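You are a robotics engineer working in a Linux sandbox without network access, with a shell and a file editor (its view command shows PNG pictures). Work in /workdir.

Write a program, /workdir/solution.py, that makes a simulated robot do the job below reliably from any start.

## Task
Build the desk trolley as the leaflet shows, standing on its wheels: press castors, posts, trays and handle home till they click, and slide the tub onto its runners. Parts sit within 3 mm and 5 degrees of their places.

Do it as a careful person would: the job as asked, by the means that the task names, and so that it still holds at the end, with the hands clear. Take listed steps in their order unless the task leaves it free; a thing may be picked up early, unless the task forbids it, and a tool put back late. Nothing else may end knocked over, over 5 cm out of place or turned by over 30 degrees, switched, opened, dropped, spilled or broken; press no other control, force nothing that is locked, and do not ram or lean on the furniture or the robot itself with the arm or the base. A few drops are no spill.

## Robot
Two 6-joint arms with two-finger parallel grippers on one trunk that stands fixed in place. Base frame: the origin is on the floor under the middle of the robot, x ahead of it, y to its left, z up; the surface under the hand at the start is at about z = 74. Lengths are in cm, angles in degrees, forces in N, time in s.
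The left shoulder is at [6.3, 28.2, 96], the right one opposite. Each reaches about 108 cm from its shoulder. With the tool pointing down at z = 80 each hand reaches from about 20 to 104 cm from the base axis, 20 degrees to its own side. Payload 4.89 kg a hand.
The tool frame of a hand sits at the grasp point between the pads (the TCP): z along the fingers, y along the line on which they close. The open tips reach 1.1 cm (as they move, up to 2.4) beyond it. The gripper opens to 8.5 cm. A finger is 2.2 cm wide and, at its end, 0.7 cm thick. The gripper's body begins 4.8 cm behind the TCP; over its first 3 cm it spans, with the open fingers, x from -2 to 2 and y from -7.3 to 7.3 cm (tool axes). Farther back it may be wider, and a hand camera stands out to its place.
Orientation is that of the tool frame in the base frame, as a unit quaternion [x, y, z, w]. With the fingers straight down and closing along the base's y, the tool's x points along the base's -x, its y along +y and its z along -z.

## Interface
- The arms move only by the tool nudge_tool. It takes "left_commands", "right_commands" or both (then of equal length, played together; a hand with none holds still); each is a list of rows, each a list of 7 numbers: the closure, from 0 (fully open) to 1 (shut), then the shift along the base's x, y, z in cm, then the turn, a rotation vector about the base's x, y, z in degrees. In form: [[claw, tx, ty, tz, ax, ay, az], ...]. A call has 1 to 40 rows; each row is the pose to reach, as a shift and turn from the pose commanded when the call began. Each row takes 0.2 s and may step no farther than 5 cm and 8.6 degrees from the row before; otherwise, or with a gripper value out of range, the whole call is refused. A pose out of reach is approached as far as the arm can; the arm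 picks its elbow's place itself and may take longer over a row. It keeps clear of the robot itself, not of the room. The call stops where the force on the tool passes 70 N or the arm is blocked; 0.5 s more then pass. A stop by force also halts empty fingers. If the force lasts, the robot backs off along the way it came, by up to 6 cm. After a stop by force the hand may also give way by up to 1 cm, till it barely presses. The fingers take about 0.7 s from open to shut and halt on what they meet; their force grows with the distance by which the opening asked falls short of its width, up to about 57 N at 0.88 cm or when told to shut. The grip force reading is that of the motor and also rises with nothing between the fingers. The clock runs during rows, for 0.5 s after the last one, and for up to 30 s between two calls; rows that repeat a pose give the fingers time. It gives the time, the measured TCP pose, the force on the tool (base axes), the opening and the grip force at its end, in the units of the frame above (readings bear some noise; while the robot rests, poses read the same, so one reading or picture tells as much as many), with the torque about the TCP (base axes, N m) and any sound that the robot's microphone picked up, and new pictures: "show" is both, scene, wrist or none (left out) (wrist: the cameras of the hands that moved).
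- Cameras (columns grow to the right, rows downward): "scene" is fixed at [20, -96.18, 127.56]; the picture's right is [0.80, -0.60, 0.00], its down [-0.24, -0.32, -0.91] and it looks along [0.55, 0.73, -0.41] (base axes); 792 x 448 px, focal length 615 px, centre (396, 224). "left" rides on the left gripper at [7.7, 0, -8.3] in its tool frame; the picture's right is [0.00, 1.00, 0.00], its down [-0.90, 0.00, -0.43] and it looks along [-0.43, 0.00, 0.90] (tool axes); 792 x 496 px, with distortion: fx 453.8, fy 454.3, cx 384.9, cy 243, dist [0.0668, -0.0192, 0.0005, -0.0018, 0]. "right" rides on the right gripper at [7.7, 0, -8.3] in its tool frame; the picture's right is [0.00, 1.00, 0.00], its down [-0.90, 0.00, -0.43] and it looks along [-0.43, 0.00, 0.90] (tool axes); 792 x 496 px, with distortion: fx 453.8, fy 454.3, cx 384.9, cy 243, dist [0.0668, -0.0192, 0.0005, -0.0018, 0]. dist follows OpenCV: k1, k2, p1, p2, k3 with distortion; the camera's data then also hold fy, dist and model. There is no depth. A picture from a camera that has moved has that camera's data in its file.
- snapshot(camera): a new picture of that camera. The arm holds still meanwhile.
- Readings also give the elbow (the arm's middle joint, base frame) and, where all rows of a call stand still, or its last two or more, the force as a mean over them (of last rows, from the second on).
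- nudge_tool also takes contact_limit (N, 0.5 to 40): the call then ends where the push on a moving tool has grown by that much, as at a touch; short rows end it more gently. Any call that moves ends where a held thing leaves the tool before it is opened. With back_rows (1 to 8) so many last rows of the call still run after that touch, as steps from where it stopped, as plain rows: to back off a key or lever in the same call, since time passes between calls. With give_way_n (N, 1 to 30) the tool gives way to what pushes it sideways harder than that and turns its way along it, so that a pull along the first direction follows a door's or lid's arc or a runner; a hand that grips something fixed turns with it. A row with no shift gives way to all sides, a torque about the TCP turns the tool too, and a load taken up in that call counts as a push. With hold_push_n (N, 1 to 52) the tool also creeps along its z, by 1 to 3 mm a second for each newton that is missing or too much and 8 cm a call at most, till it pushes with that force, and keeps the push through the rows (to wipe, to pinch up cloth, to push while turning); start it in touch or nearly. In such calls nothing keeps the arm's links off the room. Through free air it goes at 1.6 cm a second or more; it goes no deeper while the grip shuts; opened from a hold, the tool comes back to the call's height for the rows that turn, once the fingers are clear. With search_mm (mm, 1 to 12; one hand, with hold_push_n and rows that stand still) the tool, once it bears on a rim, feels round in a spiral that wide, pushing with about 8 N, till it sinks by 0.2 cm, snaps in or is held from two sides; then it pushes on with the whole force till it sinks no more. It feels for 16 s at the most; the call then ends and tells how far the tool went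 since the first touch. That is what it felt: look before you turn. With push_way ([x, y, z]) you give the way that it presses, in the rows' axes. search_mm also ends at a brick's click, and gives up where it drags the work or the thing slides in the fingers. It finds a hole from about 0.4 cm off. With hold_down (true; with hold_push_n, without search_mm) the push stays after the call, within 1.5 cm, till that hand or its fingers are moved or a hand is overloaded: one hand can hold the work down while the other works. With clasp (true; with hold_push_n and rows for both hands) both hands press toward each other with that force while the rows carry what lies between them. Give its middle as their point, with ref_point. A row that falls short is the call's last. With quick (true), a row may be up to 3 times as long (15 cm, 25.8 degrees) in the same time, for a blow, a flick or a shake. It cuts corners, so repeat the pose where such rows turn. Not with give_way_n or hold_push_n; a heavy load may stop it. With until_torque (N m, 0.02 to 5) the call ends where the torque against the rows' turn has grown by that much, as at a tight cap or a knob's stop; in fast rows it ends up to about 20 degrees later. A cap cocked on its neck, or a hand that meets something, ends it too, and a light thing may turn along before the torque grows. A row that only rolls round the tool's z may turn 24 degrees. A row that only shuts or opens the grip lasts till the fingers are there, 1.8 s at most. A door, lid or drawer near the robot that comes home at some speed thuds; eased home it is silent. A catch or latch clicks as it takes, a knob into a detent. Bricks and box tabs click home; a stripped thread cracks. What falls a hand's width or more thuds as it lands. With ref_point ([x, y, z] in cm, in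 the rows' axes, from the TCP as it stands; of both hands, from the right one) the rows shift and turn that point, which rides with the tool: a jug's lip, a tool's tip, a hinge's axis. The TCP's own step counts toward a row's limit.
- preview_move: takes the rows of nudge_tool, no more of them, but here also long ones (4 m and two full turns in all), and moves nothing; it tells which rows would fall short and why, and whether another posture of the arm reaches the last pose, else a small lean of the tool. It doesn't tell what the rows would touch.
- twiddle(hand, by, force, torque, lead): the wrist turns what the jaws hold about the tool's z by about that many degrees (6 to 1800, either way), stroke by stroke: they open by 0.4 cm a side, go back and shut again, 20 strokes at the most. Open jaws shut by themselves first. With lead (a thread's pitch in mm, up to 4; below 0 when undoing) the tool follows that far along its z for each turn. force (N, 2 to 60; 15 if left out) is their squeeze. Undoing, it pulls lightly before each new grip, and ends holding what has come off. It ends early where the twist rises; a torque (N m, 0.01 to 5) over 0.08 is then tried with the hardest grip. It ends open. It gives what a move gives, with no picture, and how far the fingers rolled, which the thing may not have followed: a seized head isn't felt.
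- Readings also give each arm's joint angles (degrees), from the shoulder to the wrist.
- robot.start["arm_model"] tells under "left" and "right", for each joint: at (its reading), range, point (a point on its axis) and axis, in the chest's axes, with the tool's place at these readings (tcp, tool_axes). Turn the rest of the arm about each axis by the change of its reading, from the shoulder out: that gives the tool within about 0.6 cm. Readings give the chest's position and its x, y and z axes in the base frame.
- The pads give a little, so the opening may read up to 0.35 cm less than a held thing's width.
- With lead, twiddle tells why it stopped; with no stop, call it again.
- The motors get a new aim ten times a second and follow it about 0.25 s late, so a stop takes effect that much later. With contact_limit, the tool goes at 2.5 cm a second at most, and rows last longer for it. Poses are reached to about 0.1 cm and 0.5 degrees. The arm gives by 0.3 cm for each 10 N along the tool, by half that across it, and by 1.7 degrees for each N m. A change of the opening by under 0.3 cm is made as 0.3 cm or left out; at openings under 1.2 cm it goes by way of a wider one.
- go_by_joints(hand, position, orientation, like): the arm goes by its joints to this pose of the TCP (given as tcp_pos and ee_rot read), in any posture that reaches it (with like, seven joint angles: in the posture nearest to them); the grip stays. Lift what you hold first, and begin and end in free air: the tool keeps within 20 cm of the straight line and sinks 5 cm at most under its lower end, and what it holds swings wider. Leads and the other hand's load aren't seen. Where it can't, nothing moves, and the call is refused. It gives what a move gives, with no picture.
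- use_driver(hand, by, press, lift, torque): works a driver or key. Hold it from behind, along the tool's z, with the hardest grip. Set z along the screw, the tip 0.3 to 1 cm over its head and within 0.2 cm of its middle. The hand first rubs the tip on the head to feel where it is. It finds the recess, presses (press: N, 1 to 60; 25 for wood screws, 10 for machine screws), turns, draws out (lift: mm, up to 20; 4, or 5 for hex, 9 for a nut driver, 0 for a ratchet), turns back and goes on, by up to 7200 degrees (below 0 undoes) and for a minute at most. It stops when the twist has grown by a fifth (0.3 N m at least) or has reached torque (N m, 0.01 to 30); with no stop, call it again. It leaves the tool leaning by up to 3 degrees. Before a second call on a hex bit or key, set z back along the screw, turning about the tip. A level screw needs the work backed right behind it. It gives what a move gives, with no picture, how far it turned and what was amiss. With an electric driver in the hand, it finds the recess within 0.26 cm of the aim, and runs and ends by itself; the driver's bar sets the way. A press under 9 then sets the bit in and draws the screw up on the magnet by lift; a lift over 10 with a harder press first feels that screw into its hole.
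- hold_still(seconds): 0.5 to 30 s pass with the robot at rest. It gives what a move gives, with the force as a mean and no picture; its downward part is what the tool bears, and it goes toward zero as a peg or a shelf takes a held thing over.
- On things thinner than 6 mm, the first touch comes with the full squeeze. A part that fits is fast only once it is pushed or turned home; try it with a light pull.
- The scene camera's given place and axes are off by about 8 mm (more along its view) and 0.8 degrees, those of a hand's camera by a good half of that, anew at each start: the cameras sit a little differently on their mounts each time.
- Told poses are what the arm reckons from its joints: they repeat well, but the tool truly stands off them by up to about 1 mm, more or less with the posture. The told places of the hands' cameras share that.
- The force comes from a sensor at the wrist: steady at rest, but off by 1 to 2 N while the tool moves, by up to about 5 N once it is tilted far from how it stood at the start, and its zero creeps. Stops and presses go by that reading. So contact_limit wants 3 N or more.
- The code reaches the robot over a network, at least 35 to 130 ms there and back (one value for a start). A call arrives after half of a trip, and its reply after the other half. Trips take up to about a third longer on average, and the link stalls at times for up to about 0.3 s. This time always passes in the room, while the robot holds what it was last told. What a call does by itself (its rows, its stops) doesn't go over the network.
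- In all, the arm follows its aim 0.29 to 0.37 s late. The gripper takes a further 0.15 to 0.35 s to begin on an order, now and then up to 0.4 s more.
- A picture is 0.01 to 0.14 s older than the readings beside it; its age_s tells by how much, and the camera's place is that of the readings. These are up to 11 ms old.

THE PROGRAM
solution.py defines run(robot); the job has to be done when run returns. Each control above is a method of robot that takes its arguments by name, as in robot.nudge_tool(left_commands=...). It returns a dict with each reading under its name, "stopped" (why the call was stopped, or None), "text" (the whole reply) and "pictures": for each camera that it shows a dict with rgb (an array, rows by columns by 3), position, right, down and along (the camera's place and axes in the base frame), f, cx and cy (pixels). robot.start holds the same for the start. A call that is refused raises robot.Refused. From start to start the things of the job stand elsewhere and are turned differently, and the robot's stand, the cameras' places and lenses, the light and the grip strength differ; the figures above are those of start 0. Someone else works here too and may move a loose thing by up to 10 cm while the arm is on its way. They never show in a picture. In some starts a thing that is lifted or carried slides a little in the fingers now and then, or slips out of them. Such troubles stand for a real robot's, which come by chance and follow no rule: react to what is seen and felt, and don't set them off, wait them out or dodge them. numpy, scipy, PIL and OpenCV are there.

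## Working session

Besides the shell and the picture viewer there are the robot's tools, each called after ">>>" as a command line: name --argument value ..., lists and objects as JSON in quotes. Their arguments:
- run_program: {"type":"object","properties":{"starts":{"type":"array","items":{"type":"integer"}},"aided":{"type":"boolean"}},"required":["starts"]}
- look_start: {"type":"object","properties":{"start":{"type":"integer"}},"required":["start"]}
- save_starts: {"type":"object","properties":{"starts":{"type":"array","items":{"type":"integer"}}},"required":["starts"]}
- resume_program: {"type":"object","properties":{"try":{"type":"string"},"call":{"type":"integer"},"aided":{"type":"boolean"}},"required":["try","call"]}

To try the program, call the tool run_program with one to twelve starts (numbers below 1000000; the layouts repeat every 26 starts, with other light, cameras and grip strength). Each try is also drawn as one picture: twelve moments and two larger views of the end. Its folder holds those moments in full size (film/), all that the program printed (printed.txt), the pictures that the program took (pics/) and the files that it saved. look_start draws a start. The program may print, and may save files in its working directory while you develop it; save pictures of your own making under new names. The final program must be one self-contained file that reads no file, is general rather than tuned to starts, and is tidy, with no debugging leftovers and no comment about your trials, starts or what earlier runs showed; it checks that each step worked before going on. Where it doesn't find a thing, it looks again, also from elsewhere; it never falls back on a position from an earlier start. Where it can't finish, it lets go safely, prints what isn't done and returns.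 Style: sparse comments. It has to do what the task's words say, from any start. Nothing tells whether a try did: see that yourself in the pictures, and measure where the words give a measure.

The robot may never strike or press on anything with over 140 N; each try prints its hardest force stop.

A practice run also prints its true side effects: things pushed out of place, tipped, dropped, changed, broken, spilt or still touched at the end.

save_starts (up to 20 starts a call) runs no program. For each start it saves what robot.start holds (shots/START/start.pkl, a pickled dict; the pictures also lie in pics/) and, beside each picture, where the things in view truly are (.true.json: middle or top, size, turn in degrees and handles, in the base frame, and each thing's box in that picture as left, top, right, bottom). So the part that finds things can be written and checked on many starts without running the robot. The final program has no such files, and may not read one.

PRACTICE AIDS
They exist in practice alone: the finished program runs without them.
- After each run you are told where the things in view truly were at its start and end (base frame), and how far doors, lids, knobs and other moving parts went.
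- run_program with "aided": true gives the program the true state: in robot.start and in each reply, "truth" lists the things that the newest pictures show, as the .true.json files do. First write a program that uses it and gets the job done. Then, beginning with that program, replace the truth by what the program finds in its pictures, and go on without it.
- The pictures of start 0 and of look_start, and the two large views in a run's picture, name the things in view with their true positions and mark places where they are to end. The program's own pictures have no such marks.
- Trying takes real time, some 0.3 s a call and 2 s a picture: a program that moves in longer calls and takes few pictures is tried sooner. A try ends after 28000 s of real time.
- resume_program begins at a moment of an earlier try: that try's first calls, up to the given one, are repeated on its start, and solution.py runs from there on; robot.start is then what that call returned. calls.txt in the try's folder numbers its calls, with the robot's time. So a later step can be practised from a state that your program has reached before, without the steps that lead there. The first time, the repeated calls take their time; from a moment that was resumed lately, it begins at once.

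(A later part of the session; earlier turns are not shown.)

```bash
cd /workdir; cat src/j_job.py
```

```text
# ---------------------------------------------------------------- the job

HARDEST, UNHELD = 52, 33
DEPTH = 1.1
TOP = pose(None, 2 * TIER * Z)
HANDLE_SEAT = shifted(TOP, (CORNERS[0, 0], 0, RIM))
TUB_HOME = shifted(TOP, -(TUB_HANGS + TUB_RIM) * Z)
BAR_GRASPS = bar_grasps((0, 15, -15, 30, -30, 45, -45), (0, 20, -20, 35, -35), (0, 1.5, -1.5), (1.0, 1.7))
END_GRASPS = wall_grasps((WALL / 2 - WALL_X, 0, 2 * TIER + 1.4), X)


def holding_grasps(side):
    """For the hand that steadies the trolley: by a long wall of its top, by its end or by its handle."""
    walls = [grasp for x in (0, 2.5, -2.5, 5, -5)
             for grasp in wall_grasps((x, side[1] * (WALL_Y - WALL / 2), 2 * TIER + 1.4), Y, abs(x) / 25)]
    bar = [Grasp(HANDLE_SEAT @ grasp.T, grasp.width, grasp.opening, grasp.cost + 0.6) for grasp in BAR_GRASPS]
    return walls + END_GRASPS + bar


def grasps_away_from(seat):
    """By the walls of the tray that has this seat at a corner."""
    return [Grasp(shifted(grasp.T, (seat[2, 3] - RIM) * Z), WALL, grasp.opening, grasp.cost)
            for grasp in GRASPS["shelf"] if math.dist(grasp.T[:2, 3], seat[:2, 3]) > 12]


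def both_ways(seat):
    return [(0.0, seat @ flat(0, 0, 0, yaw)) for yaw in (0, 180)]


class Builder(Handler):
    """Puts the trolley together. A seat is a part's pose in the trolley's axes, once it is home."""

    def __init__(self, robot):
        super().__init__(robot)
        self.without_posts = self.trolley.shape
        self.tub, self.tub_off = None, 0.0
        self.unloaded = np.zeros(3)

    def goals(self, seats):
        return [(cost, self.trolley.T @ seat) for cost, seat in seats]

    def fetch(self, name, seats, grasps=None, avoid=()):
        """Takes up a loose part so that it can go into one of the seats; gives the arm and that seat."""
        if not self.parts(name):
            raise Trouble(f"no {name} is in view")
        plan_for = lambda thing, *skip: self.choose(thing, grasps or GRASPS[name], self.goals(seats), None, avoid, skip)
        effort = lambda thing: (plan_for(thing) or Plan(100 - bool(self.any_grasp(thing)))).cost
        strays = [thing for thing in self.parts(name) if name == "post" and not racked(thing) and not self.whim]
        thing = min(strays or self.parts(name),
                    key=lambda thing: effort(thing) + math.dist(thing.middle, self.trolley.middle) / 40)
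        for _ in range(6):
            self.inspect(thing)
            plan = plan_for(thing)
            if plan:
                self.pick(plan.arm, thing, plan.grasp)
                if plan.grasp.swings:
                    plan.arm.hold, plan.arm.swing = inv(plan.hold), -19.0
                return plan.arm, seats[plan.goal][1]
            plan = self.any_grasp(thing)
            if not plan:
                self.make_room(thing)
                continue
            self.pick(plan.arm, thing, plan.grasp)
            if name == "handle":
                if not self.choose(thing, grasps, self.goals(seats), [self.other(plan.arm)], held=True):
                    plan = self.hand_over(plan.arm, GRASPS[name])
                plan = self.hand_over(plan.arm, grasps, self.goals(seats))
                return plan.arm, seats[plan.goal][1]
            self.put_aside(plan.arm, serves=lambda T: getattr(plan_for(new_part(name, T), thing), "cost", np.inf) < 4)
        raise Trouble(f"the {name} can't be gripped as it has to be")

    def any_grasp(self, thing, skip=(), extra=()):
        """A grasp with which the thing can also be put down again."""
        apron = Thing("apron", Shape().box((-8, -99, -1), (0, 99, 0), 0), pose(None, (self.table.edge, 0, TABLE)))
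        return self.choose(thing, GRASPS[thing.name], extra=[apron, *extra], skip=skip)

    def make_room(self, thing):
        """Moves the thing, or a neighbour that keeps the fingers from it."""
        if thing.name == "post" and abs(thing.T[2, 2]) < 0.18 and self.coax(thing):
            return
        gap = lambda other, T: room_for(other, [T], [thing], 9)[0]
        near = [other for other in self.parts() + [self.trolley] * (not self.upright) if other is not thing]
        near = sorted(near, key=lambda other: gap(other, other.T))[:3]
        zone = Thing("zone", Shape().box(thing.bounds[0] - 1.5, thing.bounds[1] + 1.5), thing.T)
        for skip in [[other] for other in near] + [near[:2], near]:
            freed = lambda *moved: getattr(self.any_grasp(thing, skip, moved), "cost", np.inf) < 3
            for other in skip if freed() else ():
                if other is self.trolley:
                    return self.drag(self.way_off(thing))
                if self.any_grasp(other):
                    return self.clear_away(other, zone, lambda T: freed(new_part(other.name, T)))
        now = gap(self.trolley, self.trolley.T)
        farther = lambda T: gap(self.trolley, T) > now + 2.5
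        if not (self.upright and thing.middle[2] < TABLE + 4 and self.move_trolley(farther)):
            raise Trouble(f"the {thing.name} can't be gripped where it lies")

    def coax(self, post):
        """Slides or rolls a lying post toward where it can be gripped; tells whether it found a way."""
        along = unit(post.T[:3, 2] * (1, 1, 0))
        rolls, slides = ([(far, k * way) for far in fars for k in (1, -1)]
                         for fars, way in (((1.5, 3), np.cross(Z, along)), ((2, 4, 6, 9), along)))
        for far, way in rolls + slides:
            path = straight(post.T, shifted(post.T, far * way), 0.5)
            moved = new_part("post", path[-1])
            free = room_for(post, [shifted(T, 0.3 * Z) for T in path[1:]], self.things[1:]).min() > -0.25
            if free and moved.middle[0] > self.table.edge + 3 and self.any_grasp(moved, [post]):
                rolling = abs(way @ along) < 0.5
                stroke = straight(post.T, shifted(post.T, 1.8 * way), 0.3) if rolling else path
                if self.rub(post, rubs(post, way), stroke):
                    post.T = shifted(post.T, -0.9 * way * rolling)
                    return True
        return False

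    def clear_away(self, part, zone, serves=None):
        self.inspect(part)
        plan = self.any_grasp(part)
        if not plan:
            raise Trouble(f"the {part.name} is in the way")
        self.pick(plan.arm, part, plan.grasp)
        self.put_aside(plan.arm, [zone], serves)

    def tool_for(self, arm, seat):
        return self.trolley.T @ seat @ inv(arm.hold)

    def bring(self, arm, seat, offset, spots=(0.3 * Z,)):
        """Holds the load off its seat by offset, with the load and the trolley measured there."""
        self.travel(arm, shifted(self.tool_for(arm, seat), offset + 1.2 * unit(offset)))
        for _ in range(3):
            before = self.tool_for(arm, seat)
            self.measure(arm, (self.trolley.T @ seat)[:3, 3] + spots, 1 if arm.load.name in ("castor", "post") else 2)
            far, bent = apart(before, self.tool_for(arm, seat))
            if far > 2.5 or bent > 12:
                self.travel(arm, shifted(self.tool_for(arm, seat), offset + 1.2 * unit(offset)))
            elif not self.settle(arm, shifted(self.tool_for(arm, seat), offset), 5):
                break
            elif far < 0.5 and bent < 3:
                return
        raise Trouble(f"the {arm.load.name} didn't come to its place")

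    def insert(self, arm, seat):
        """Lowers the load into its seat as far as it goes freely; gives the tool's pose for when it is home."""
        for _ in range(4):
            self.bring(arm, seat, (DEPTH + 1.0) * Z)
            self.make_way(arm, [shifted(self.tool_for(arm, seat), -2 * Z)])
            self.unloaded, self.snapped = arm.force, False
            if (self.thread if arm.grasp.swings else self.probe)(arm, seat):
                return self.tool_for(arm, seat)
            self.shift(arm, 1.5 * Z)
            wedged = (arm.force - self.unloaded)[2] < -1.4
            if wedged:
                self.slide(arm, shifted(self.tool_for(arm, seat), 0.15 * Z), 0.3, 12)
                return self.tool_for(arm, seat)
        raise Trouble(f"the {arm.load.name} doesn't go into its place")

    def thread(self, arm, seat):
        """Sets the tip of a hanging castor in its hole, then brings the stem upright."""
        goal, home = self.tool_for(arm, seat), self.trolley.T @ seat
        tip = apply(home @ about_axle(arm.swing), -STEM * Z) - apply(home, -STEM * Z)
        self.settle(arm, shifted(goal, (DEPTH + 0.4) * Z - tip))
        for by in ((DEPTH - 0.2) * Z - tip, (DEPTH - 0.4) * Z, 0.15 * Z):
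            if not self.slide(arm, shifted(goal, by), 0.3, 5):
                break
        return arm.T[2, 3] - goal[2, 3] < 0.5

    def probe(self, arm, seat):
        """Dips the load into its seat; where it meets the rim, again a little aside. Wide parts get less push."""
        goal, first = self.tool_for(arm, seat), self.random.uniform(0, 360)
        low, step = (0.3, 0.14) if arm.load.name == "post" else (0.65, 0.09)
        for aside in [0 * X] + [turn(Z, first + 60 * k) @ (step * X) for k in range(6)]:
            over, dipped = (shifted(goal, aside + height * Z) for height in (DEPTH + 0.45, low))
            up = shifted(arm.aim, max(over[2, 3] - arm.aim[2, 3], 0) * Z)
            self.follow(arm, [up, up, over, over, *straight(over, dipped, 0.2), dipped], contact_limit=20)
            if arm.T[2, 3] - goal[2, 3] < 0.9:
                if arm.load.name == "post":
                    return True
                self.slide(arm, shifted(goal, aside + 0.15 * Z), 0.2, 8)
                if arm.T[2, 3] - goal[2, 3] < 0.36:
                    return True
        return False

    def press(self, arm, floor, way=-Z, most=HARDEST):
        """Pushes on step by step till a click is heard, but not below floor; tells whether it was."""
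        for _ in range(14):
            if self.snapped or (arm.force - self.unloaded)[2] > most or arm.T[2, 3] < floor:
                break
            self.shift(arm, 0.35 * way)
        self.relax(arm)
        return self.snapped

    def bear_on(self, arm, force):
        for _ in range(8):
            push = (arm.force - self.unloaded)[2]
            if push < force:
                self.shift(arm, -0.25 * Z if push > 2 else -0.4 * Z)

    def brace(self, thing, grasps, holds):
        """Steadies the trolley with one hand; gives the plan for the other hand's grasp on a seated part."""
        work, width = lambda T: [T, backed(T, 6)], grasps[0].opening
        can_hold = lambda arm, T: self.hold_for(self.other(arm), holds, work(T), width)
        plan = self.choose(thing, [grasp for grasp in grasps if grasp.cost < 0.7], suits=can_hold)
        if plan:
            place = inv(self.trolley.T) @ thing.T
            self.steady(self.other(plan.arm), holds, work(thing.T @ plan.grasp.T), width)
            thing.T = self.trolley.T @ place
        return plan

    def point_at(self, thing, point, holds=None):
        """Brings the shut fingertips over a point of a part; with holds, the other hand steadies the trolley."""
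        tips = touches(point, 0.0)
        plan = holds and self.brace(thing, tips, holds) or self.choose(thing, tips)
        if not plan:
            raise Trouble(f"the {thing.name} can't be reached to press it")
        self.approach(plan.arm, thing, plan.grasp, [0.2, 0.2, 0.05, 0.1, 0.1, 1])
        self.unloaded, self.snapped = plan.arm.force, False
        return plan.arm

    def hands_off(self, arm):
        self.shift(arm, 6 * Z)
        if self.other(arm).grasp:
            self.let_go(self.other(arm))

    def poke(self, thing, point, holds=None):
        """Presses a seated part home with the fingertips."""
        arm = self.point_at(thing, point, holds)
        done = self.press(arm, arm.T[2, 3] - 1.6)
        self.hands_off(arm)
        if not done:
            raise Trouble(f"the {thing.name} didn't click home")

    def attach(self, thing, seat):
        shape = Shape().add(self.trolley.shape, np.zeros(3))
        if thing.name == "castor":
            shape.add(SWIVEL, seat[:3, 3] - SWIVEL.rods[0][1])
            self.wheel_seats.append(seat)
        else:
            shape.add(thing.shape, seat[:3, 3])
        if thing.name == "top":
            self.trolley.T = self.trolley.T @ pose(seat[:3, :3])
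        if thing.name != "post":
            self.without_posts = shape
        self.trolley.reshape(shape)
        self.things.remove(thing)
        self.wanted[thing.name] -= 1

    def seated(self, name, seats):
        """The part that lies loose in one of the seats, and that seat."""
        marks = {"handle": CORNERS[:2] * Y, "post": [0 * Z, 4 * Z]}.get(name, CORNERS)
        play = 1.15 if name in ("handle", "post") else 0.8
        for thing, (_, seat) in itertools.product(self.parts(name), seats):
            if np.linalg.norm(apply(thing.T, marks) - apply(self.trolley.T @ seat, marks), axis=1).max() < play:
                return thing, seat

    def lay_in(self, name, seats, grasps=None):
        """Lays a part into one of the seats, and looks whether it lies there."""
        arm, seat = self.fetch(name, seats, grasps)
        thing = arm.load
        self.insert(arm, seat)
        self.relax(arm)
        self.let_go(arm)
        P = apply(thing.T, thing.core[::1 + len(thing.core) // 12])
        views = [self.watch(self.other(arm), P, thing)]
        views.append(self.watch(arm, P, thing, [views[0].eye]))
        self.trolley.T = self.levelled(self.trolley.T)
        fits = register(views, [thing.fit([0.3, 0.3, 0.3, 4, 4, 2]), self.trolley.fit(STANDING)])
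        thing.T, self.trolley.T = (fit.T for fit in fits)
        if min(fit.score for fit in fits) < TRUSTED or not self.seated(name, seats):
            raise Trouble(f"the {name} doesn't lie in its seat")
        return thing, seat

    def mount_castor(self, corner):
        outward = heading(np.sign(corner))
        seats = [(abs(by) / 60, flat(*corner[:2], -STUB, outward + by) @ UPSIDE_DOWN) for by in range(-165, 181, 15)]
        arm, seat = self.fetch("castor", seats)
        for _ in range(3):
            goal = self.insert(arm, seat)
            if self.press(arm, goal[2, 3] - 0.35):
                castor = arm.load
                self.let_go(arm)
                return self.attach(castor, seat)
            self.shift(arm, 3 * Z)
        raise Trouble("the castor didn't click home")

    def draw_out(self, post, seat):
        """Pulls a wedged post out of its socket; gives the arm that has it."""
        self.examine(post)
        post.T = pose(frame(post.T[:3, 2], (self.trolley.T @ seat)[:3, 1]), post.T[:3, 3])
        plan = self.brace(post, POST_GRASPS, grasps_away_from(seat))
        if plan:
            self.pick(plan.arm, post, plan.grasp)
            self.let_go(self.other(plan.arm))
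            return plan.arm

    def mount_post(self, corner, tier):
        """Unless it is held, the trolley tips under a hard push, or under any if a wheel has turned inward."""
        seats = [(0.0, flat(*corner[:2], tier * TIER + RIM, spin)) for spin in range(0, 360, 15)]
< truncated lines 296-414 >
...lf.trolley.T[0, 1])
        away = lambda by: by * self.trolley.T[:3, :3] @ out
        plan = self.choose(self.trolley, holding_grasps(-out), arms=[self.left])
        avoid = [Thing(thing.name, thing.shape, shifted(thing.T, away(by) - 3 * Y)) for by in (0, -10)
                 for thing in (self.left.things(self.trolley.T @ plan.grasp.T, 3.0) if plan else ())]
        arm, seat = self.fetch("tub", both_ways(shifted(TUB_HOME, 5.2 * out + 0.25 * Z)), avoid=avoid)
        tub, holder = arm.load, self.other(arm)
        grip = arm.T[:3, 3] + 1.2 * arm.T[:3, 2]
        arm.hold = inv(arm.T) @ swung(tub.T, turn(np.cross(Z, tub.middle - grip), TUB_SAG), grip)
        mouth = [x * self.trolley.T[:3, 0] + away(2) + z * Z for x in (-9, 9) for z in (-5, 5)]
        for _ in range(4):
            self.bring(arm, seat, away(9.0), mouth)
            before = self.seen_hold(arm)
            self.steady(holder, holding_grasps(-out), [self.tool_for(arm, seat), arm.T], 3.0)
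            arm.hold = self.seen_hold(arm) @ inv(before) @ arm.hold
            if self.enter(arm, seat, out):
                break
            self.shift(arm, away(9.5 - (arm.T - self.tool_for(arm, seat))[:3, 3] @ away(1)), 1.0)
            self.let_go(holder)
        else:
            raise Trouble("the tub doesn't go onto its runners")
        arm.grasp = Grasp(arm.grasp.T, WALL, 1.8)
        self.let_go(arm)
        self.tub, self.tub_off = tub, 5.2 * out[1]
        tub.name, self.wanted["tub"] = "hanging tub", 0

    def locate_tub(self, arm):
        """Finds how far the tub hangs from the middle of its runners."""
        tub, views = self.tub, []
        tub.T = self.trolley.T @ shifted(TUB_HOME, self.tub_off * Y)
        front = -5.9 * np.sign(tub.T[0, 1])
        P, ahead = apply(tub.T, [(x, front, z) for x in (-5.9, 5.9) for z in (0.5, 3.3)]), apply(tub.T, 6 * front * Y)
        for _ in range(2):
            views.append(self.watch(arm, P, tub, [ahead] + [view.eye for view in views], (64, 75, 84), (24, 30, 36)))
        self.trolley.T = refit(views, self.trolley.fit(STANDING), [tub.body]).T
        tub.T = self.trolley.T @ shifted(TUB_HOME, self.tub_off * Y)
        sliding = Fit(tub_shape(0.1), tub.T, [0.03, 0.5, 0.03, 0.1, 0.1, 0.2], axes=tub.T[:3, :3])
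        fits = register(views, [sliding, self.trolley.fit(STANDING)], pinned=0)
        if min(fit.score for fit in fits) < TRUSTED:
            raise Trouble("the tub doesn't hang on its runners")
        tub.T, self.trolley.T = (fit.T for fit in fits)
        self.tub_off = (inv(self.trolley.T) @ tub.T)[1, 3]

    def push_tub(self):
        """Pushes the tub to the middle of its runners with the fingertips, while the other hand holds the trolley."""
        free = [arm for arm in self.arms if not arm.grasp]
        arm = min(free, key=lambda arm: math.dist(arm.T[:3, 3], self.tub.middle))
        for _ in range(5):
            self.locate_tub(arm)
            if abs(self.tub_off) < 0.26:
                self.tub = None
                return
            way = -np.sign(self.tub_off) * Y
            along = self.trolley.T[:3, :3] @ way
            for tool in nudges(way):
                end = self.trolley.T @ shifted(TUB_HOME, -0.05 * way) @ tool
                start = shifted(end, -(abs(self.tub_off) + 2.5) * along)
                if self.clearance(arm, straight(start, end, 1.0), self.around(arm, [self.tub]), 4.5).min() > 0.2:
                    break
            else:
                raise Trouble("the tub can't be reached to push it")
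            if not self.other(arm).grasp:
                self.steady(self.other(arm), holding_grasps(way), [start, end], 4.5)
            self.spread(arm, 4.5)
            self.travel(arm, start)
            self.settle(arm, start)
            self.slide(arm, end, 0.4, 8)
            self.pause()
            self.tub_off = -way[1] * min((end - arm.T)[:3, 3] @ along + 0.05, abs(self.tub_off))
            self.tub.T = self.trolley.T @ shifted(TUB_HOME, self.tub_off * Y)
            self.shift(arm, -4 * along, 2.0)
        raise Trouble("the tub is not in the middle of its runners")

    def sites(self, depths, yaws=(0, 10, -10, 20, -20)):
        """Places for the trolley to stand on, so far from the table's edge; the first depth is the best."""
        y = self.trolley.T[1, 3]
        sites = [(abs(dx - depths[0]) / 5 + abs(dy) / 20 + abs(yaw) / 25,
                  flat(self.table.edge + dx, y + dy, TABLE + WHEELS_HIGH, end + yaw))
                 for dx in depths for dy in (0, -3, 3, -6, 6, -10, 10) for yaw in yaws for end in (90, -90)]
        room = room_for(self.trolley, [T for _, T in sites], self.things[1:], 4)
        return [(cost + (4 - gap) / 3, T) for (cost, T), gap in zip(sites, room) if gap > 0.8]

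    def way_off(self, thing):
        """A short free way for the base that takes it off the thing."""
        start, others, ways = self.trolley.T, self.things[1:], []
        least = min(room_for(self.trolley, [start], others)[0], 0.5) - 0.05
        for far, way in itertools.product((2, 3.5, 5, 7), range(0, 360, 15)):
            path = straight(start, shifted(start, turn(Z, way) @ (far * X)), 1.0)
            if path[-1][0, 3] > self.table.edge + 10 and room_for(self.trolley, path, others, 1).min() > least:
                gaps = [room_for(self.trolley, path[-1:], things, 4)[0] for things in ([thing], self.parts())]
                ways.append((gaps[0] + gaps[1] / 2 - far / 10, path))
        if not ways:
            raise Trouble("the base is hemmed in")
        return max(ways, key=lambda way: way[0])[1]

    def way_to_edge(self, things):
        """The freest way for the base to where it overhangs the table's edge."""
        start, ways = self.trolley.T, []
        for dy, first in itertools.product((0, 1, -1, 2, -2, 4, -4, 6, -6, 9, -9), (0, 0.5, 1)):
            via, end = shifted(start, first * dy * Y), shifted(start, (self.table.edge + 3.2 - start[0, 3], dy, 0))
            path = [T for a, b in ((start, via), (via, end)) for T in straight(a, b, 1.0)]
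            ways.append((min(room_for(self.trolley, path[1:], things).min(), 1.5) - abs(dy) / 40, path))
        return max(ways, key=lambda way: way[0])

    def rub(self, thing, grasps, path):
        """Draws a thing along the path under the fingertips; gives the arm, if one can reach it."""
        plan = self.choose(thing, grasps, [(0.0, path[-1])])
        if not plan:
            return None
        arm = plan.arm
        self.approach(arm, thing, plan.grasp, STANDING)
        self.unloaded = arm.force
        self.bear_on(arm, 7)
        hold = inv(thing.T) @ arm.aim
        self.follow(arm, [shifted(T, (thing.T - T)[2, 3] * Z) @ hold for T in path + path[-1:]])
        thing.T = arm.aim @ inv(hold)
        self.shift(arm, 2 * Z)
        self.slide(arm, backed(arm.aim, 5))
        return arm

    def drag(self, path):
        """Moves the upturned base."""
        arm = self.rub(self.trolley, touches(np.zeros(3), 6.0, Z), path)
        if not arm:
            raise Trouble("the base can't be reached to move it")
        self.locate_trolley(arm)

    def clear_way(self):
        """Clears the base's way to the table's edge and, if it can, what the trolley is going to stand in front of."""
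        path = self.way_to_edge(self.holders + self.parts(*LARGE))[1]
        y = path[-1][1, 3]
        lane = Thing("lane", Shape().box((0, -13, 0), (60, 13, 9)), pose(None, (self.table.edge, y, TABLE)))
        for part in self.parts():
            blocks = apart(path[0], path[-1])[0] > 2 and room_for(self.trolley, path, [part]).min() < 0.8
            if blocks and not self.any_grasp(part):
                self.make_room(part)
            if blocks or lane.distance(part.middle[None])[0] < 0 and self.any_grasp(part):
                self.clear_away(part, lane)

    def find_in_hand(self, arm):
        """Where the base hangs, level, in the hand."""
        base, views, high = self.trolley, [], self.trolley.T[2, 3] - TABLE
        for _ in range(3):
            with contextlib.suppress(Trouble):
                views.append(self.watch(self.other(arm), apply(base.T, CORNERS), base, [view.eye for view in views],
                                        (15, 28, 40), (36, 42, 48)))
                spots = find_rectangles(views, (20.9, 13.9), high + 2.2, (CREAM,), 3, self.parts(*LARGE))
                spots = [shifted(T, high * Z) for T in spots if math.dist(T[:2, 3], arm.T[:2, 3]) < 14]
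                fit = best_fit(views, base, [base.T, *spots], [0.6, 0.6, 0.3, 2, 2, 4], bodies(self.things, base))
                if fit.score > TRUSTED + 0.1:
                    return min((fit.T @ flat(0, 0, 0, yaw) for yaw in (0, 180)), key=lambda T: apart(T, base.T)[1])
        return base.T

    def flip(self, arm, site):
        """Turns the held base over; gives the site for it, which is another one if it has slid along the pads."""
        inland = shifted(arm.aim, (9, 0, 5))
        if self.route(arm, inland, self.around(arm))[0]:
            self.travel(arm, inland)
        self.travel(arm, shifted(site @ inv(arm.hold), 10 * Z))
        T = self.find_in_hand(arm)
        far, bent = apart(T, self.trolley.T)
        if far < 0.8 and bent < 4:
            return site
        self.trolley.T, arm.hold = T, inv(arm.T) @ T
        sites = self.sites((13, 12, 11, 10))
        plan = sites and self.choose(self.trolley, [grasp_of(arm)], sites, [arm], held=True)
        return sites[plan.goal][1] if plan else site

    def carry_base(self, grasps, sites):
        plan = sites and self.choose(self.trolley, grasps, sites)
        if plan:
            arm, site = plan.arm, sites[plan.goal][1]
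            self.pick(arm, self.trolley, plan.grasp)
            self.set_down(arm, site if self.upright else self.flip(arm, site))
            self.locate_trolley(arm)
        return plan

    def move_trolley(self, serves=None):
        """Lifts the trolley by its highest tray to a good site, or to the best one that serves."""
        sites = [(cost, T) for cost, T in self.sites((19, 17, 21, 15.5, 23) if serves else (19, 17, 21))
                 if apart(T, self.trolley.T)[1] < 100 and (not serves or serves(T))]
        grasps = [Grasp(self.deck @ grasp.T, WALL, grasp.opening, grasp.cost) for grasp in GRASPS["shelf"]]
        return self.carry_base(grasps, sites)

    def mind_trolley(self):
        """Brings the trolley back if it stands too near the table's edge, too far from it, or askew."""
        depth, askew = self.trolley.T[0, 3] - self.table.edge, wrap(heading(self.trolley.T[:3, 0]) - 90, 180)
        if self.upright and not (15 < depth < 24 and abs(askew) < 30):
            self.move_trolley()

    def carry_anyhow(self):
        """Stands the base on its wheels by any grasp, and turned any way."""
        return self.carry_base(GRASPS["base"], self.sites((13, 11, 15), range(-90, 90, 15)))

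    def free_base(self):
        """Takes the base off what it has dropped on."""
        base = self.trolley
        if self.upright and self.move_trolley() or self.carry_anyhow():
            return
        prop = min(self.holders + self.parts(), key=lambda thing: room_for(base, [base.T], [thing], 9)[0])
        if not self.any_grasp(base):
            return self.drag(self.way_off(prop))
        self.clear_away(base, prop)
        self.locate_trolley(self.nearer(base))

    def turn_over(self):
        """Stands the base on its wheels, well back from the table's edge."""
        for _ in range(6):
            if self.propped:
                self.free_base()
            elif self.upright:
                return self.mind_trolley()
            else:
                self.clear_way()
                at_edge = self.trolley.T[0, 3] < self.table.edge + 4.5
                if not (self.carry_base(base_grasps(), self.sites((13, 12, 11))) or at_edge and self.carry_anyhow()):
                    self.drag(self.way_to_edge(self.things[1:])[1])
        raise Trouble("the base can't be turned over")

    def recover(self):
        """Frees the hands, and looks at everything afresh."""
        self.upset = True
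        for arm in self.arms:
            if arm.grasp and not arm.load:
                self.let_go(arm)
        for arm in self.arms:
            if arm.load:
                views, corners = [], apply(self.trolley.T, CORNERS)
                with contextlib.suppress(Trouble):
                    for _ in range(3):
                        views.append(self.watch(self.other(arm), corners, self.trolley, [view.eye for view in views],
                                                (20, 35, 50), (42, 48)))
                    self.find_trolley(views)
                self.put_aside(arm)
        if self.calibrated:
            self.take_stock(self.sweep())
            if not any(room_for(part, [part.T], [self.trolley])[0] < 0 for part in self.parts("hanging tub", *KIT)):
                self.mind_trolley()

    def persist(self, step, *args):
        for tries in range(7):
            self.whim = max(tries - 1, 0)
            try:
                if tries:
                    self.recover()
                return step(*args)
            except Trouble as trouble:
                print(trouble)
        raise Trouble("giving up")

    def far_first(self):
        return sorted(CORNERS, key=lambda corner: -math.dist(apply(self.trolley.T, corner), self.left.shoulder))

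    def build(self):
        self.persist(self.calibrate)
        for corner in self.far_first():
            self.persist(self.mount_castor, corner)
        self.persist(self.turn_over)
        for tier, tray in enumerate(("shelf", "top")):
            for corner in self.far_first():
                self.persist(self.mount_post, corner, tier)
            self.persist(self.mount_tray, tray, tier + 1)
        self.persist(self.mount_handle)
        self.persist(self.hang_tub)
        self.persist(self.push_tub)

    def withdraw(self):
        """Lets go of everything, and takes the hands away."""
        for arm in sorted(self.arms, key=lambda arm: arm.load is None):
            try:
                if arm.load:
                    self.put_aside(arm)
            except Trouble:
                self.slide(arm, shifted(arm.aim, (TABLE - arm.load.corners()[:, 2].min()) * Z), 0.5, 5)
            if arm.grasp:
                self.let_go(arm)
        for arm in self.arms:
            with contextlib.suppress(Trouble):
                self.park(arm)

    def undone(self):
        parts = [f"{count} x {name}" for name, count in self.wanted.items() if count]
        return parts + ["pushing the tub in"] * bool(self.tub)


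def run(robot):
    builder = Builder(robot)
    try:
        builder.build()
    except Trouble:
        print("Not done:", ", ".join(builder.undone()))
    else:
        print("The trolley is built.")
    with contextlib.suppress(Trouble):
        builder.withdraw()
```

```bash
cd /workdir; cat src/f_robot.py
```

```text
# ---------------------------------------------------------------- moving

OPEN = 8.5
TRUNK = 22.8, 30
KNUCKLES = np.array([(0, 5.7, -8.5, 1.2), (0, -5.7, -8.5, 1.2), (0, 0, -12.8, 4.0), (0, 0, -9, 4.0),
                     (8, 0, -9.8, -2.2)])
FOREARM_END = 7.9
LINK_RADII = np.array([8.9, 5.7, 6.7, 5.7, 5.4])
LINK, ALONG = portions(np.array([5, 1, 7, 3, 3]))
ALONG = ALONG + 0.5 / np.bincount(LINK)[LINK, None]
LINK_BALLS = np.eye(6)[LINK] * (1 - ALONG) + np.eye(6)[LINK + 1] * ALONG


def backed(T, by):
    return shifted(T, -by * T[:3, 2])


def off_trunk(corners):
    return np.maximum(corners[:, -1, 0] - TRUNK[0], np.abs(corners[:, -1, 1]) - TRUNK[1])


def carried(points, poses):
    return points[:, :3] @ poses[:, :3, :3].transpose(0, 2, 1) + poses[:, None, :3, 3]


def off_itself(poses, corners):
    """How far the wrist keeps from the trunk, and the hand from its own forearm."""
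    fold = np.linalg.norm(carried(KNUCKLES, poses) - corners[:, None, 3], axis=2) - KNUCKLES[:, 3] - FOREARM_END
    return np.minimum(fold.min(1), off_trunk(corners))


def nearest(P, r, things, care):
    """For each set of balls, its least distance from the things, up to care."""
    lo, hi = (P - r[:, None]).min(1), (P + r[:, None]).max(1)
    least = np.full(len(P), float(care))
    for thing in things:
        corners = thing.corners()
        near = ((lo < corners.max(0) + care) & (hi > corners.min(0) - care)).all(1)
        if near.any():
            least[near] = np.minimum(least[near], (thing.distance(P[near], r + care) - r).min(1))
    return least


def room_for(thing, poses, things, care=3.0):
    others = [other for other in things if other is not thing]
    return nearest(carried(thing.balls, np.asarray(poses)), thing.balls[:, 3], others, care)


class Arm:
    def __init__(self, name):
        self.name, self.side = name, 1 if name == "left" else -1
        self.camera = Camera()
        self.claw, self.aim, self.short = 0.0, None, False
        self.grasp = self.load = self.hold = self.lay = None
        self.held_width = self.swing = 0.0

    def read(self, reply):
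        get = lambda key: reply[self.name + "_" + key]
        self.T = pose(Rotation.from_quat(get("ee_rot")).as_matrix(), get("tcp_pos") + self.camera.offset)
        self.force, self.width = np.array(get("ft_force")), float(get("grip_width"))
        if self.load:
            self.load.T = self.T @ self.hold

    @property
    def gap(self):
        return round(max(self.width, 0.0), 1)

    @property
    def shoulder(self):
        return SHOULDER * (1, -self.side, 1)

    @property
    def rest(self):
        return pose(leaning(-10 * self.side, 10), (46, 46 * self.side, 104))

    def bearing(self, point):
        return heading(point - self.shoulder)

    def reaches(self, poses):
        return leeway(joints(self.side, poses)) >= 0

    def strain(self, poses):
        """A cost that grows toward the arm's limits, and is infinite at them."""
        q = joints(self.side, poses)
        spare = np.minimum(leeway(q), 6 * off_itself(np.asarray(poses), skeleton(self.side, q)[1]))
        return np.where(spare > 2, np.maximum(1 - spare / 15, 0) ** 2, np.inf)

    def things(self, T=None, width=None):
        """The hand and the links as things in the other arm's way."""
        T = self.T if T is None else T
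        points = skeleton(self.side, joints(self.side, [T]))[1][0]
        links = Shape()
        for a, b, r in zip(points, points[1:], LINK_RADII):
            links.rod(a - 0.85 * r * unit(b - a), b + 0.85 * r * unit(b - a), r)
        return [Thing("hand", hand_shape(self.gap if width is None else width), T), Thing("links", links, np.eye(4))]


class Mover:
    """The two arms among the things on the table."""

    def __init__(self, robot):
        self.robot = robot
        self.left, self.right = self.arms = [Arm(name) for name in HANDS]
        self.things = []
        self.snapped = False
        self.random = np.random.default_rng(1)
        self.read(robot.start)
        for arm in self.arms:
            arm.aim = arm.T

    def other(self, arm):
        return self.right if arm is self.left else self.left

    def read(self, reply):
        for arm in self.arms:
            arm.read(reply)
        self.snapped |= any(line.startswith("heard") and ("snap" in line or "click" in line)
                            for line in reply["text"].split("\n"))
        for arm in self.arms:
            if arm.load and arm.width < 0.6 * arm.held_width:
                name, arm.load = arm.load.name, None
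                raise Trouble(f"the {name} slipped out of the fingers")

    def pause(self):
        self.read(self.robot.hold_still(seconds=0.5))

    def look(self, arm):
        picture = self.robot.snapshot(camera=arm.name)["pictures"][arm.name]
        screens = [(hand_shape(arm.gap, False), arm.T)] + [thing.body for thing in self.other(arm).things()]
        return View(picture, arm.camera, screens)

    def follow(self, arm, poses, **options):
        """Runs through the poses; gives the reason if it was stopped."""
        poses = list(poses)
        while poses:
            rows = []
            for T in poses[:40]:
                row = np.hstack([arm.claw, T[:3, 3] - arm.aim[:3, 3], turn_vector(T[:3, :3] @ arm.aim[:3, :3].T)])
                if rows and (np.linalg.norm(row[4:] - rows[-1][4:]) > 8.4 or np.linalg.norm(row[4:]) > 150):
                    break
                rows.append(row)
            try:
                reply = self.robot.nudge_tool(**{arm.name + "_commands": np.array(rows).tolist()}, **options)
            except self.robot.Refused as refusal:
                raise Trouble(f"a move was refused: {refusal}")
            aim, poses = poses[len(rows) - 1], poses[len(rows):]
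            arm.read(reply)
            arm.short = "out of reach" in reply["text"] and max(apart(arm.T, aim)) > 0.8
            stopped = reply["stopped"] or arm.short and "out of reach"
            arm.aim = arm.T if stopped else aim
            self.read(reply)
            if stopped:
                return stopped

    def slide(self, arm, T, step=3.0, touch=None):
        """Straight to T. With touch, only till the push has grown by so much; tells whether it got there."""
        options = {"contact_limit": touch} if touch else {}
        for _ in range(3):
            stopped = self.follow(arm, [*course(arm.side, arm.aim, T, step), T], **options)
            if not stopped or "left the tool" not in stopped:
                break
        return not stopped

    def shift(self, arm, by, step=3.0, touch=None):
        return self.slide(arm, shifted(arm.aim, by), step, touch)

    def settle(self, arm, goal, touch=None):
        """In free air: to goal as the joints read it. Tells whether the hand is there."""
        for _ in range(3):
            far, bent = apart(arm.T, goal)
            arm.aim = arm.T
            if far < 0.04 and bent < 0.2:
                return True
            if not self.slide(arm, goal, 1.5, touch if far > 0.3 else None):
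                return False
        far, bent = apart(arm.T, goal)
        return far < 0.2 and bent < 1.0

    def relax(self, arm):
        """Takes the push off without moving."""
        self.slide(arm, arm.T)

    def spread(self, arm, width):
        claw = float(np.clip(1 - width / OPEN, 0, 1))
        if claw != arm.claw:
            arm.claw = claw
            for _ in range(4):
                before = arm.width
                if "force" in (self.follow(arm, [arm.aim] * 3) or ""):
                    raise Trouble("the fingers met something")
                if abs(arm.width - before) < 0.05 or abs(arm.width - width) < 0.15:
                    break

    def around(self, arm, skip=()):
        """The things in an arm's way; skip may name the other arm too."""
        other = self.other(arm)
        return [thing for thing in self.things if thing not in skip] + ([] if other in skip else other.things())

    def clearance(self, arm, poses, things=None, width=None, care=3.0, anyway=False):
        """For each pose, how near the arm comes to the things; -99 if out of reach. With no width: as it is now."""
        poses, things = np.asarray(poses), self.around(arm) if things is None else things
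        q = joints(arm.side, poses)
        corners = skeleton(arm.side, q)[1]
        good = (leeway(q) >= 0) & (off_itself(poses, corners) > 0) | anyway
        result = np.full(len(poses), -99.0)
        balls = filling(hand_shape(arm.gap if width is None else width), 0.3)
        if arm.load and width is None:
            balls = np.vstack([balls, np.column_stack([apply(arm.hold, arm.load.balls[:, :3]), arm.load.balls[:, 3]])])
        if good.any():
            P = np.concatenate([carried(balls, poses[good]), LINK_BALLS @ corners[good]], 1)
            r = np.concatenate([balls[:, 3], LINK_RADII[LINK]])
            result[good] = nearest(P, r, [thing for thing in things if thing is not arm.load], care)
        return result

    def drawn_in(self, arm, T):
        """The pose moved toward the shoulder till it is in reach."""
        toward = unit((arm.shoulder - T[:3, 3]) * (1, 1, 0))
        poses = [shifted(T, toward * d) for d in range(0, 40, 2)]
        return poses[int(np.argmax(arm.reaches(poses)))]

    def routes(self, arm, A, B):
        """Plain and low ways first, unless the robot has just cut one short."""
        raised = lambda T, z: self.drawn_in(arm, shifted(T, (z - T[2, 3]) * Z))
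        if not arm.short:
            yield [B]
            for high in max(A[2, 3], B[2, 3]) + np.array([0, 4, 8, 13, 19, 26, 34]):
                up, over = raised(A, high), raised(B, high)
                for low in np.arange(A[2, 3], min(high - 2, A[2, 3] + 13), 4) if arm.load else ():
                    yield [raised(A, low), over, B]
                yield [up, over, B]
                if arm.load and apart(A, B)[1] > 45:
                    yield [up, pose(B[:3, :3], up[:3, 3]), over, B]
                for shares in itertools.product((0.6, 0.8, 1), (0.7, 0.55, 0.4), (0.3, 0.7)) if arm.load else ():
                    corner = A[:3, 3] + (over[:3, 3] - A[:3, 3]) * shares
                    yield [raised(A, min(A[2, 3] + 2, high)), pose(B[:3, :3], corner), over, B]
        middle = course(arm.side, A, B, 4.0)
        back = [shifted(backed(T, 5), 5 * Z) for T in (A, B)]
        aside = lambda T, far: shifted(T, far * self.random.uniform((-1, -0.4, -0.2), (0.4, 1, 1)) * (1, arm.side, 1))
        for k in range(60):
            via = aside(middle[self.random.integers(len(middle))], 28)
            yield [back[0], via, back[1], B] if k % 2 else [via, B]
        for k in range(120):
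            yield [aside(A, 25), *[aside(arm.rest, 12)] * (k % 2), aside(B, 20), B]

    def route(self, arm, goal, things):
        """Stops on a way to goal that keeps well off the things, and the poses along it."""
        start = arm.aim
        trunk_room = lambda poses: off_trunk(skeleton(arm.side, joints(arm.side, poses))[1]) / 2
        ends = self.clearance(arm, [start, goal], things, anyway=np.array([True, False]))
        trunk_ends = trunk_room([start, goal])
        cramped = self.clearance(arm, [start], [])[0] < 0
        best = -np.inf, None, None
        for stops in self.routes(arm, start, goal) if ends[1] >= 0 else ():
            stops = [b for a, b in zip([start] + stops, stops) if max(apart(a, b)) > 0.01 or b is goal]
            path = np.concatenate([course(arm.side, a, b, 2.0) for a, b in zip([start] + stops, stops)])
            q = joints(arm.side, [start, *path])
            if np.abs(np.diff(q, axis=0)).max() > 25 or leeway(q).min() < min(leeway(q)[0], 0) - 0.5:
                continue
            if arm.load and path[:, 0, 3].min() < min(start[0, 3], goal[0, 3], self.table.edge + 8) - 1:
                continue
            near = np.array([np.linalg.norm(path[:, :3, 3] - T[:3, 3], axis=1) for T in (start, goal)])
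            wanted = lambda ends: (np.clip(ends, -1, 2)[:, None] - 0.25 + 0.12 * near).min(0).clip(None, 2.0)
            room = self.clearance(arm, path, things, anyway=np.arange(len(path)) < 3 * cramped)
            spare = np.minimum(room - wanted(ends), trunk_room(path) - wanted(trunk_ends)).min()
            if spare > best[0] and room.min() > np.clip(ends[0] - 0.1, -3, 0.3):
                best = spare, stops, path
            if best[0] >= 0:
                break
        return best[1:]

    def make_way(self, arm, poses):
        """Parks the other arm if it is idle and near any of the poses."""
        other = self.other(arm)
        if not other.grasp and self.clearance(arm, poses, other.things(), care=4, anyway=True).min() < 3:
            self.park(other)

    def travel(self, arm, goal, first=True):
        """To goal through free air; with first, an idle other arm has to make way."""
        other = self.other(arm)
        if first and not other.grasp:
            path = self.route(arm, goal, self.around(arm, [other]))[1]
            if path is not None:
                self.make_way(arm, path)
        for _ in range(6):
            stops = self.route(arm, goal, self.around(arm))[0]
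            if stops and all(self.slide(arm, T, 3.0 if arm.load else 4.5) for T in stops):
                break
            if stops and not arm.short:
                raise Trouble("the arm met something on its way")
            if first and not other.grasp:
                self.park(other)
        else:
            raise Trouble("there is no free way for the arm")
        if apart(arm.T, goal)[0] > 0.2 or apart(arm.T, goal)[1] > 0.7:
            self.pause()
        arm.aim = arm.T

    def park(self, arm):
        for up in (0, 8, 16):
            T = shifted(arm.rest, up * Z)
            if self.clearance(arm, [T])[0] > 2:
                return self.travel(arm, T, False) if apart(arm.T, T)[0] > 1 else None
```

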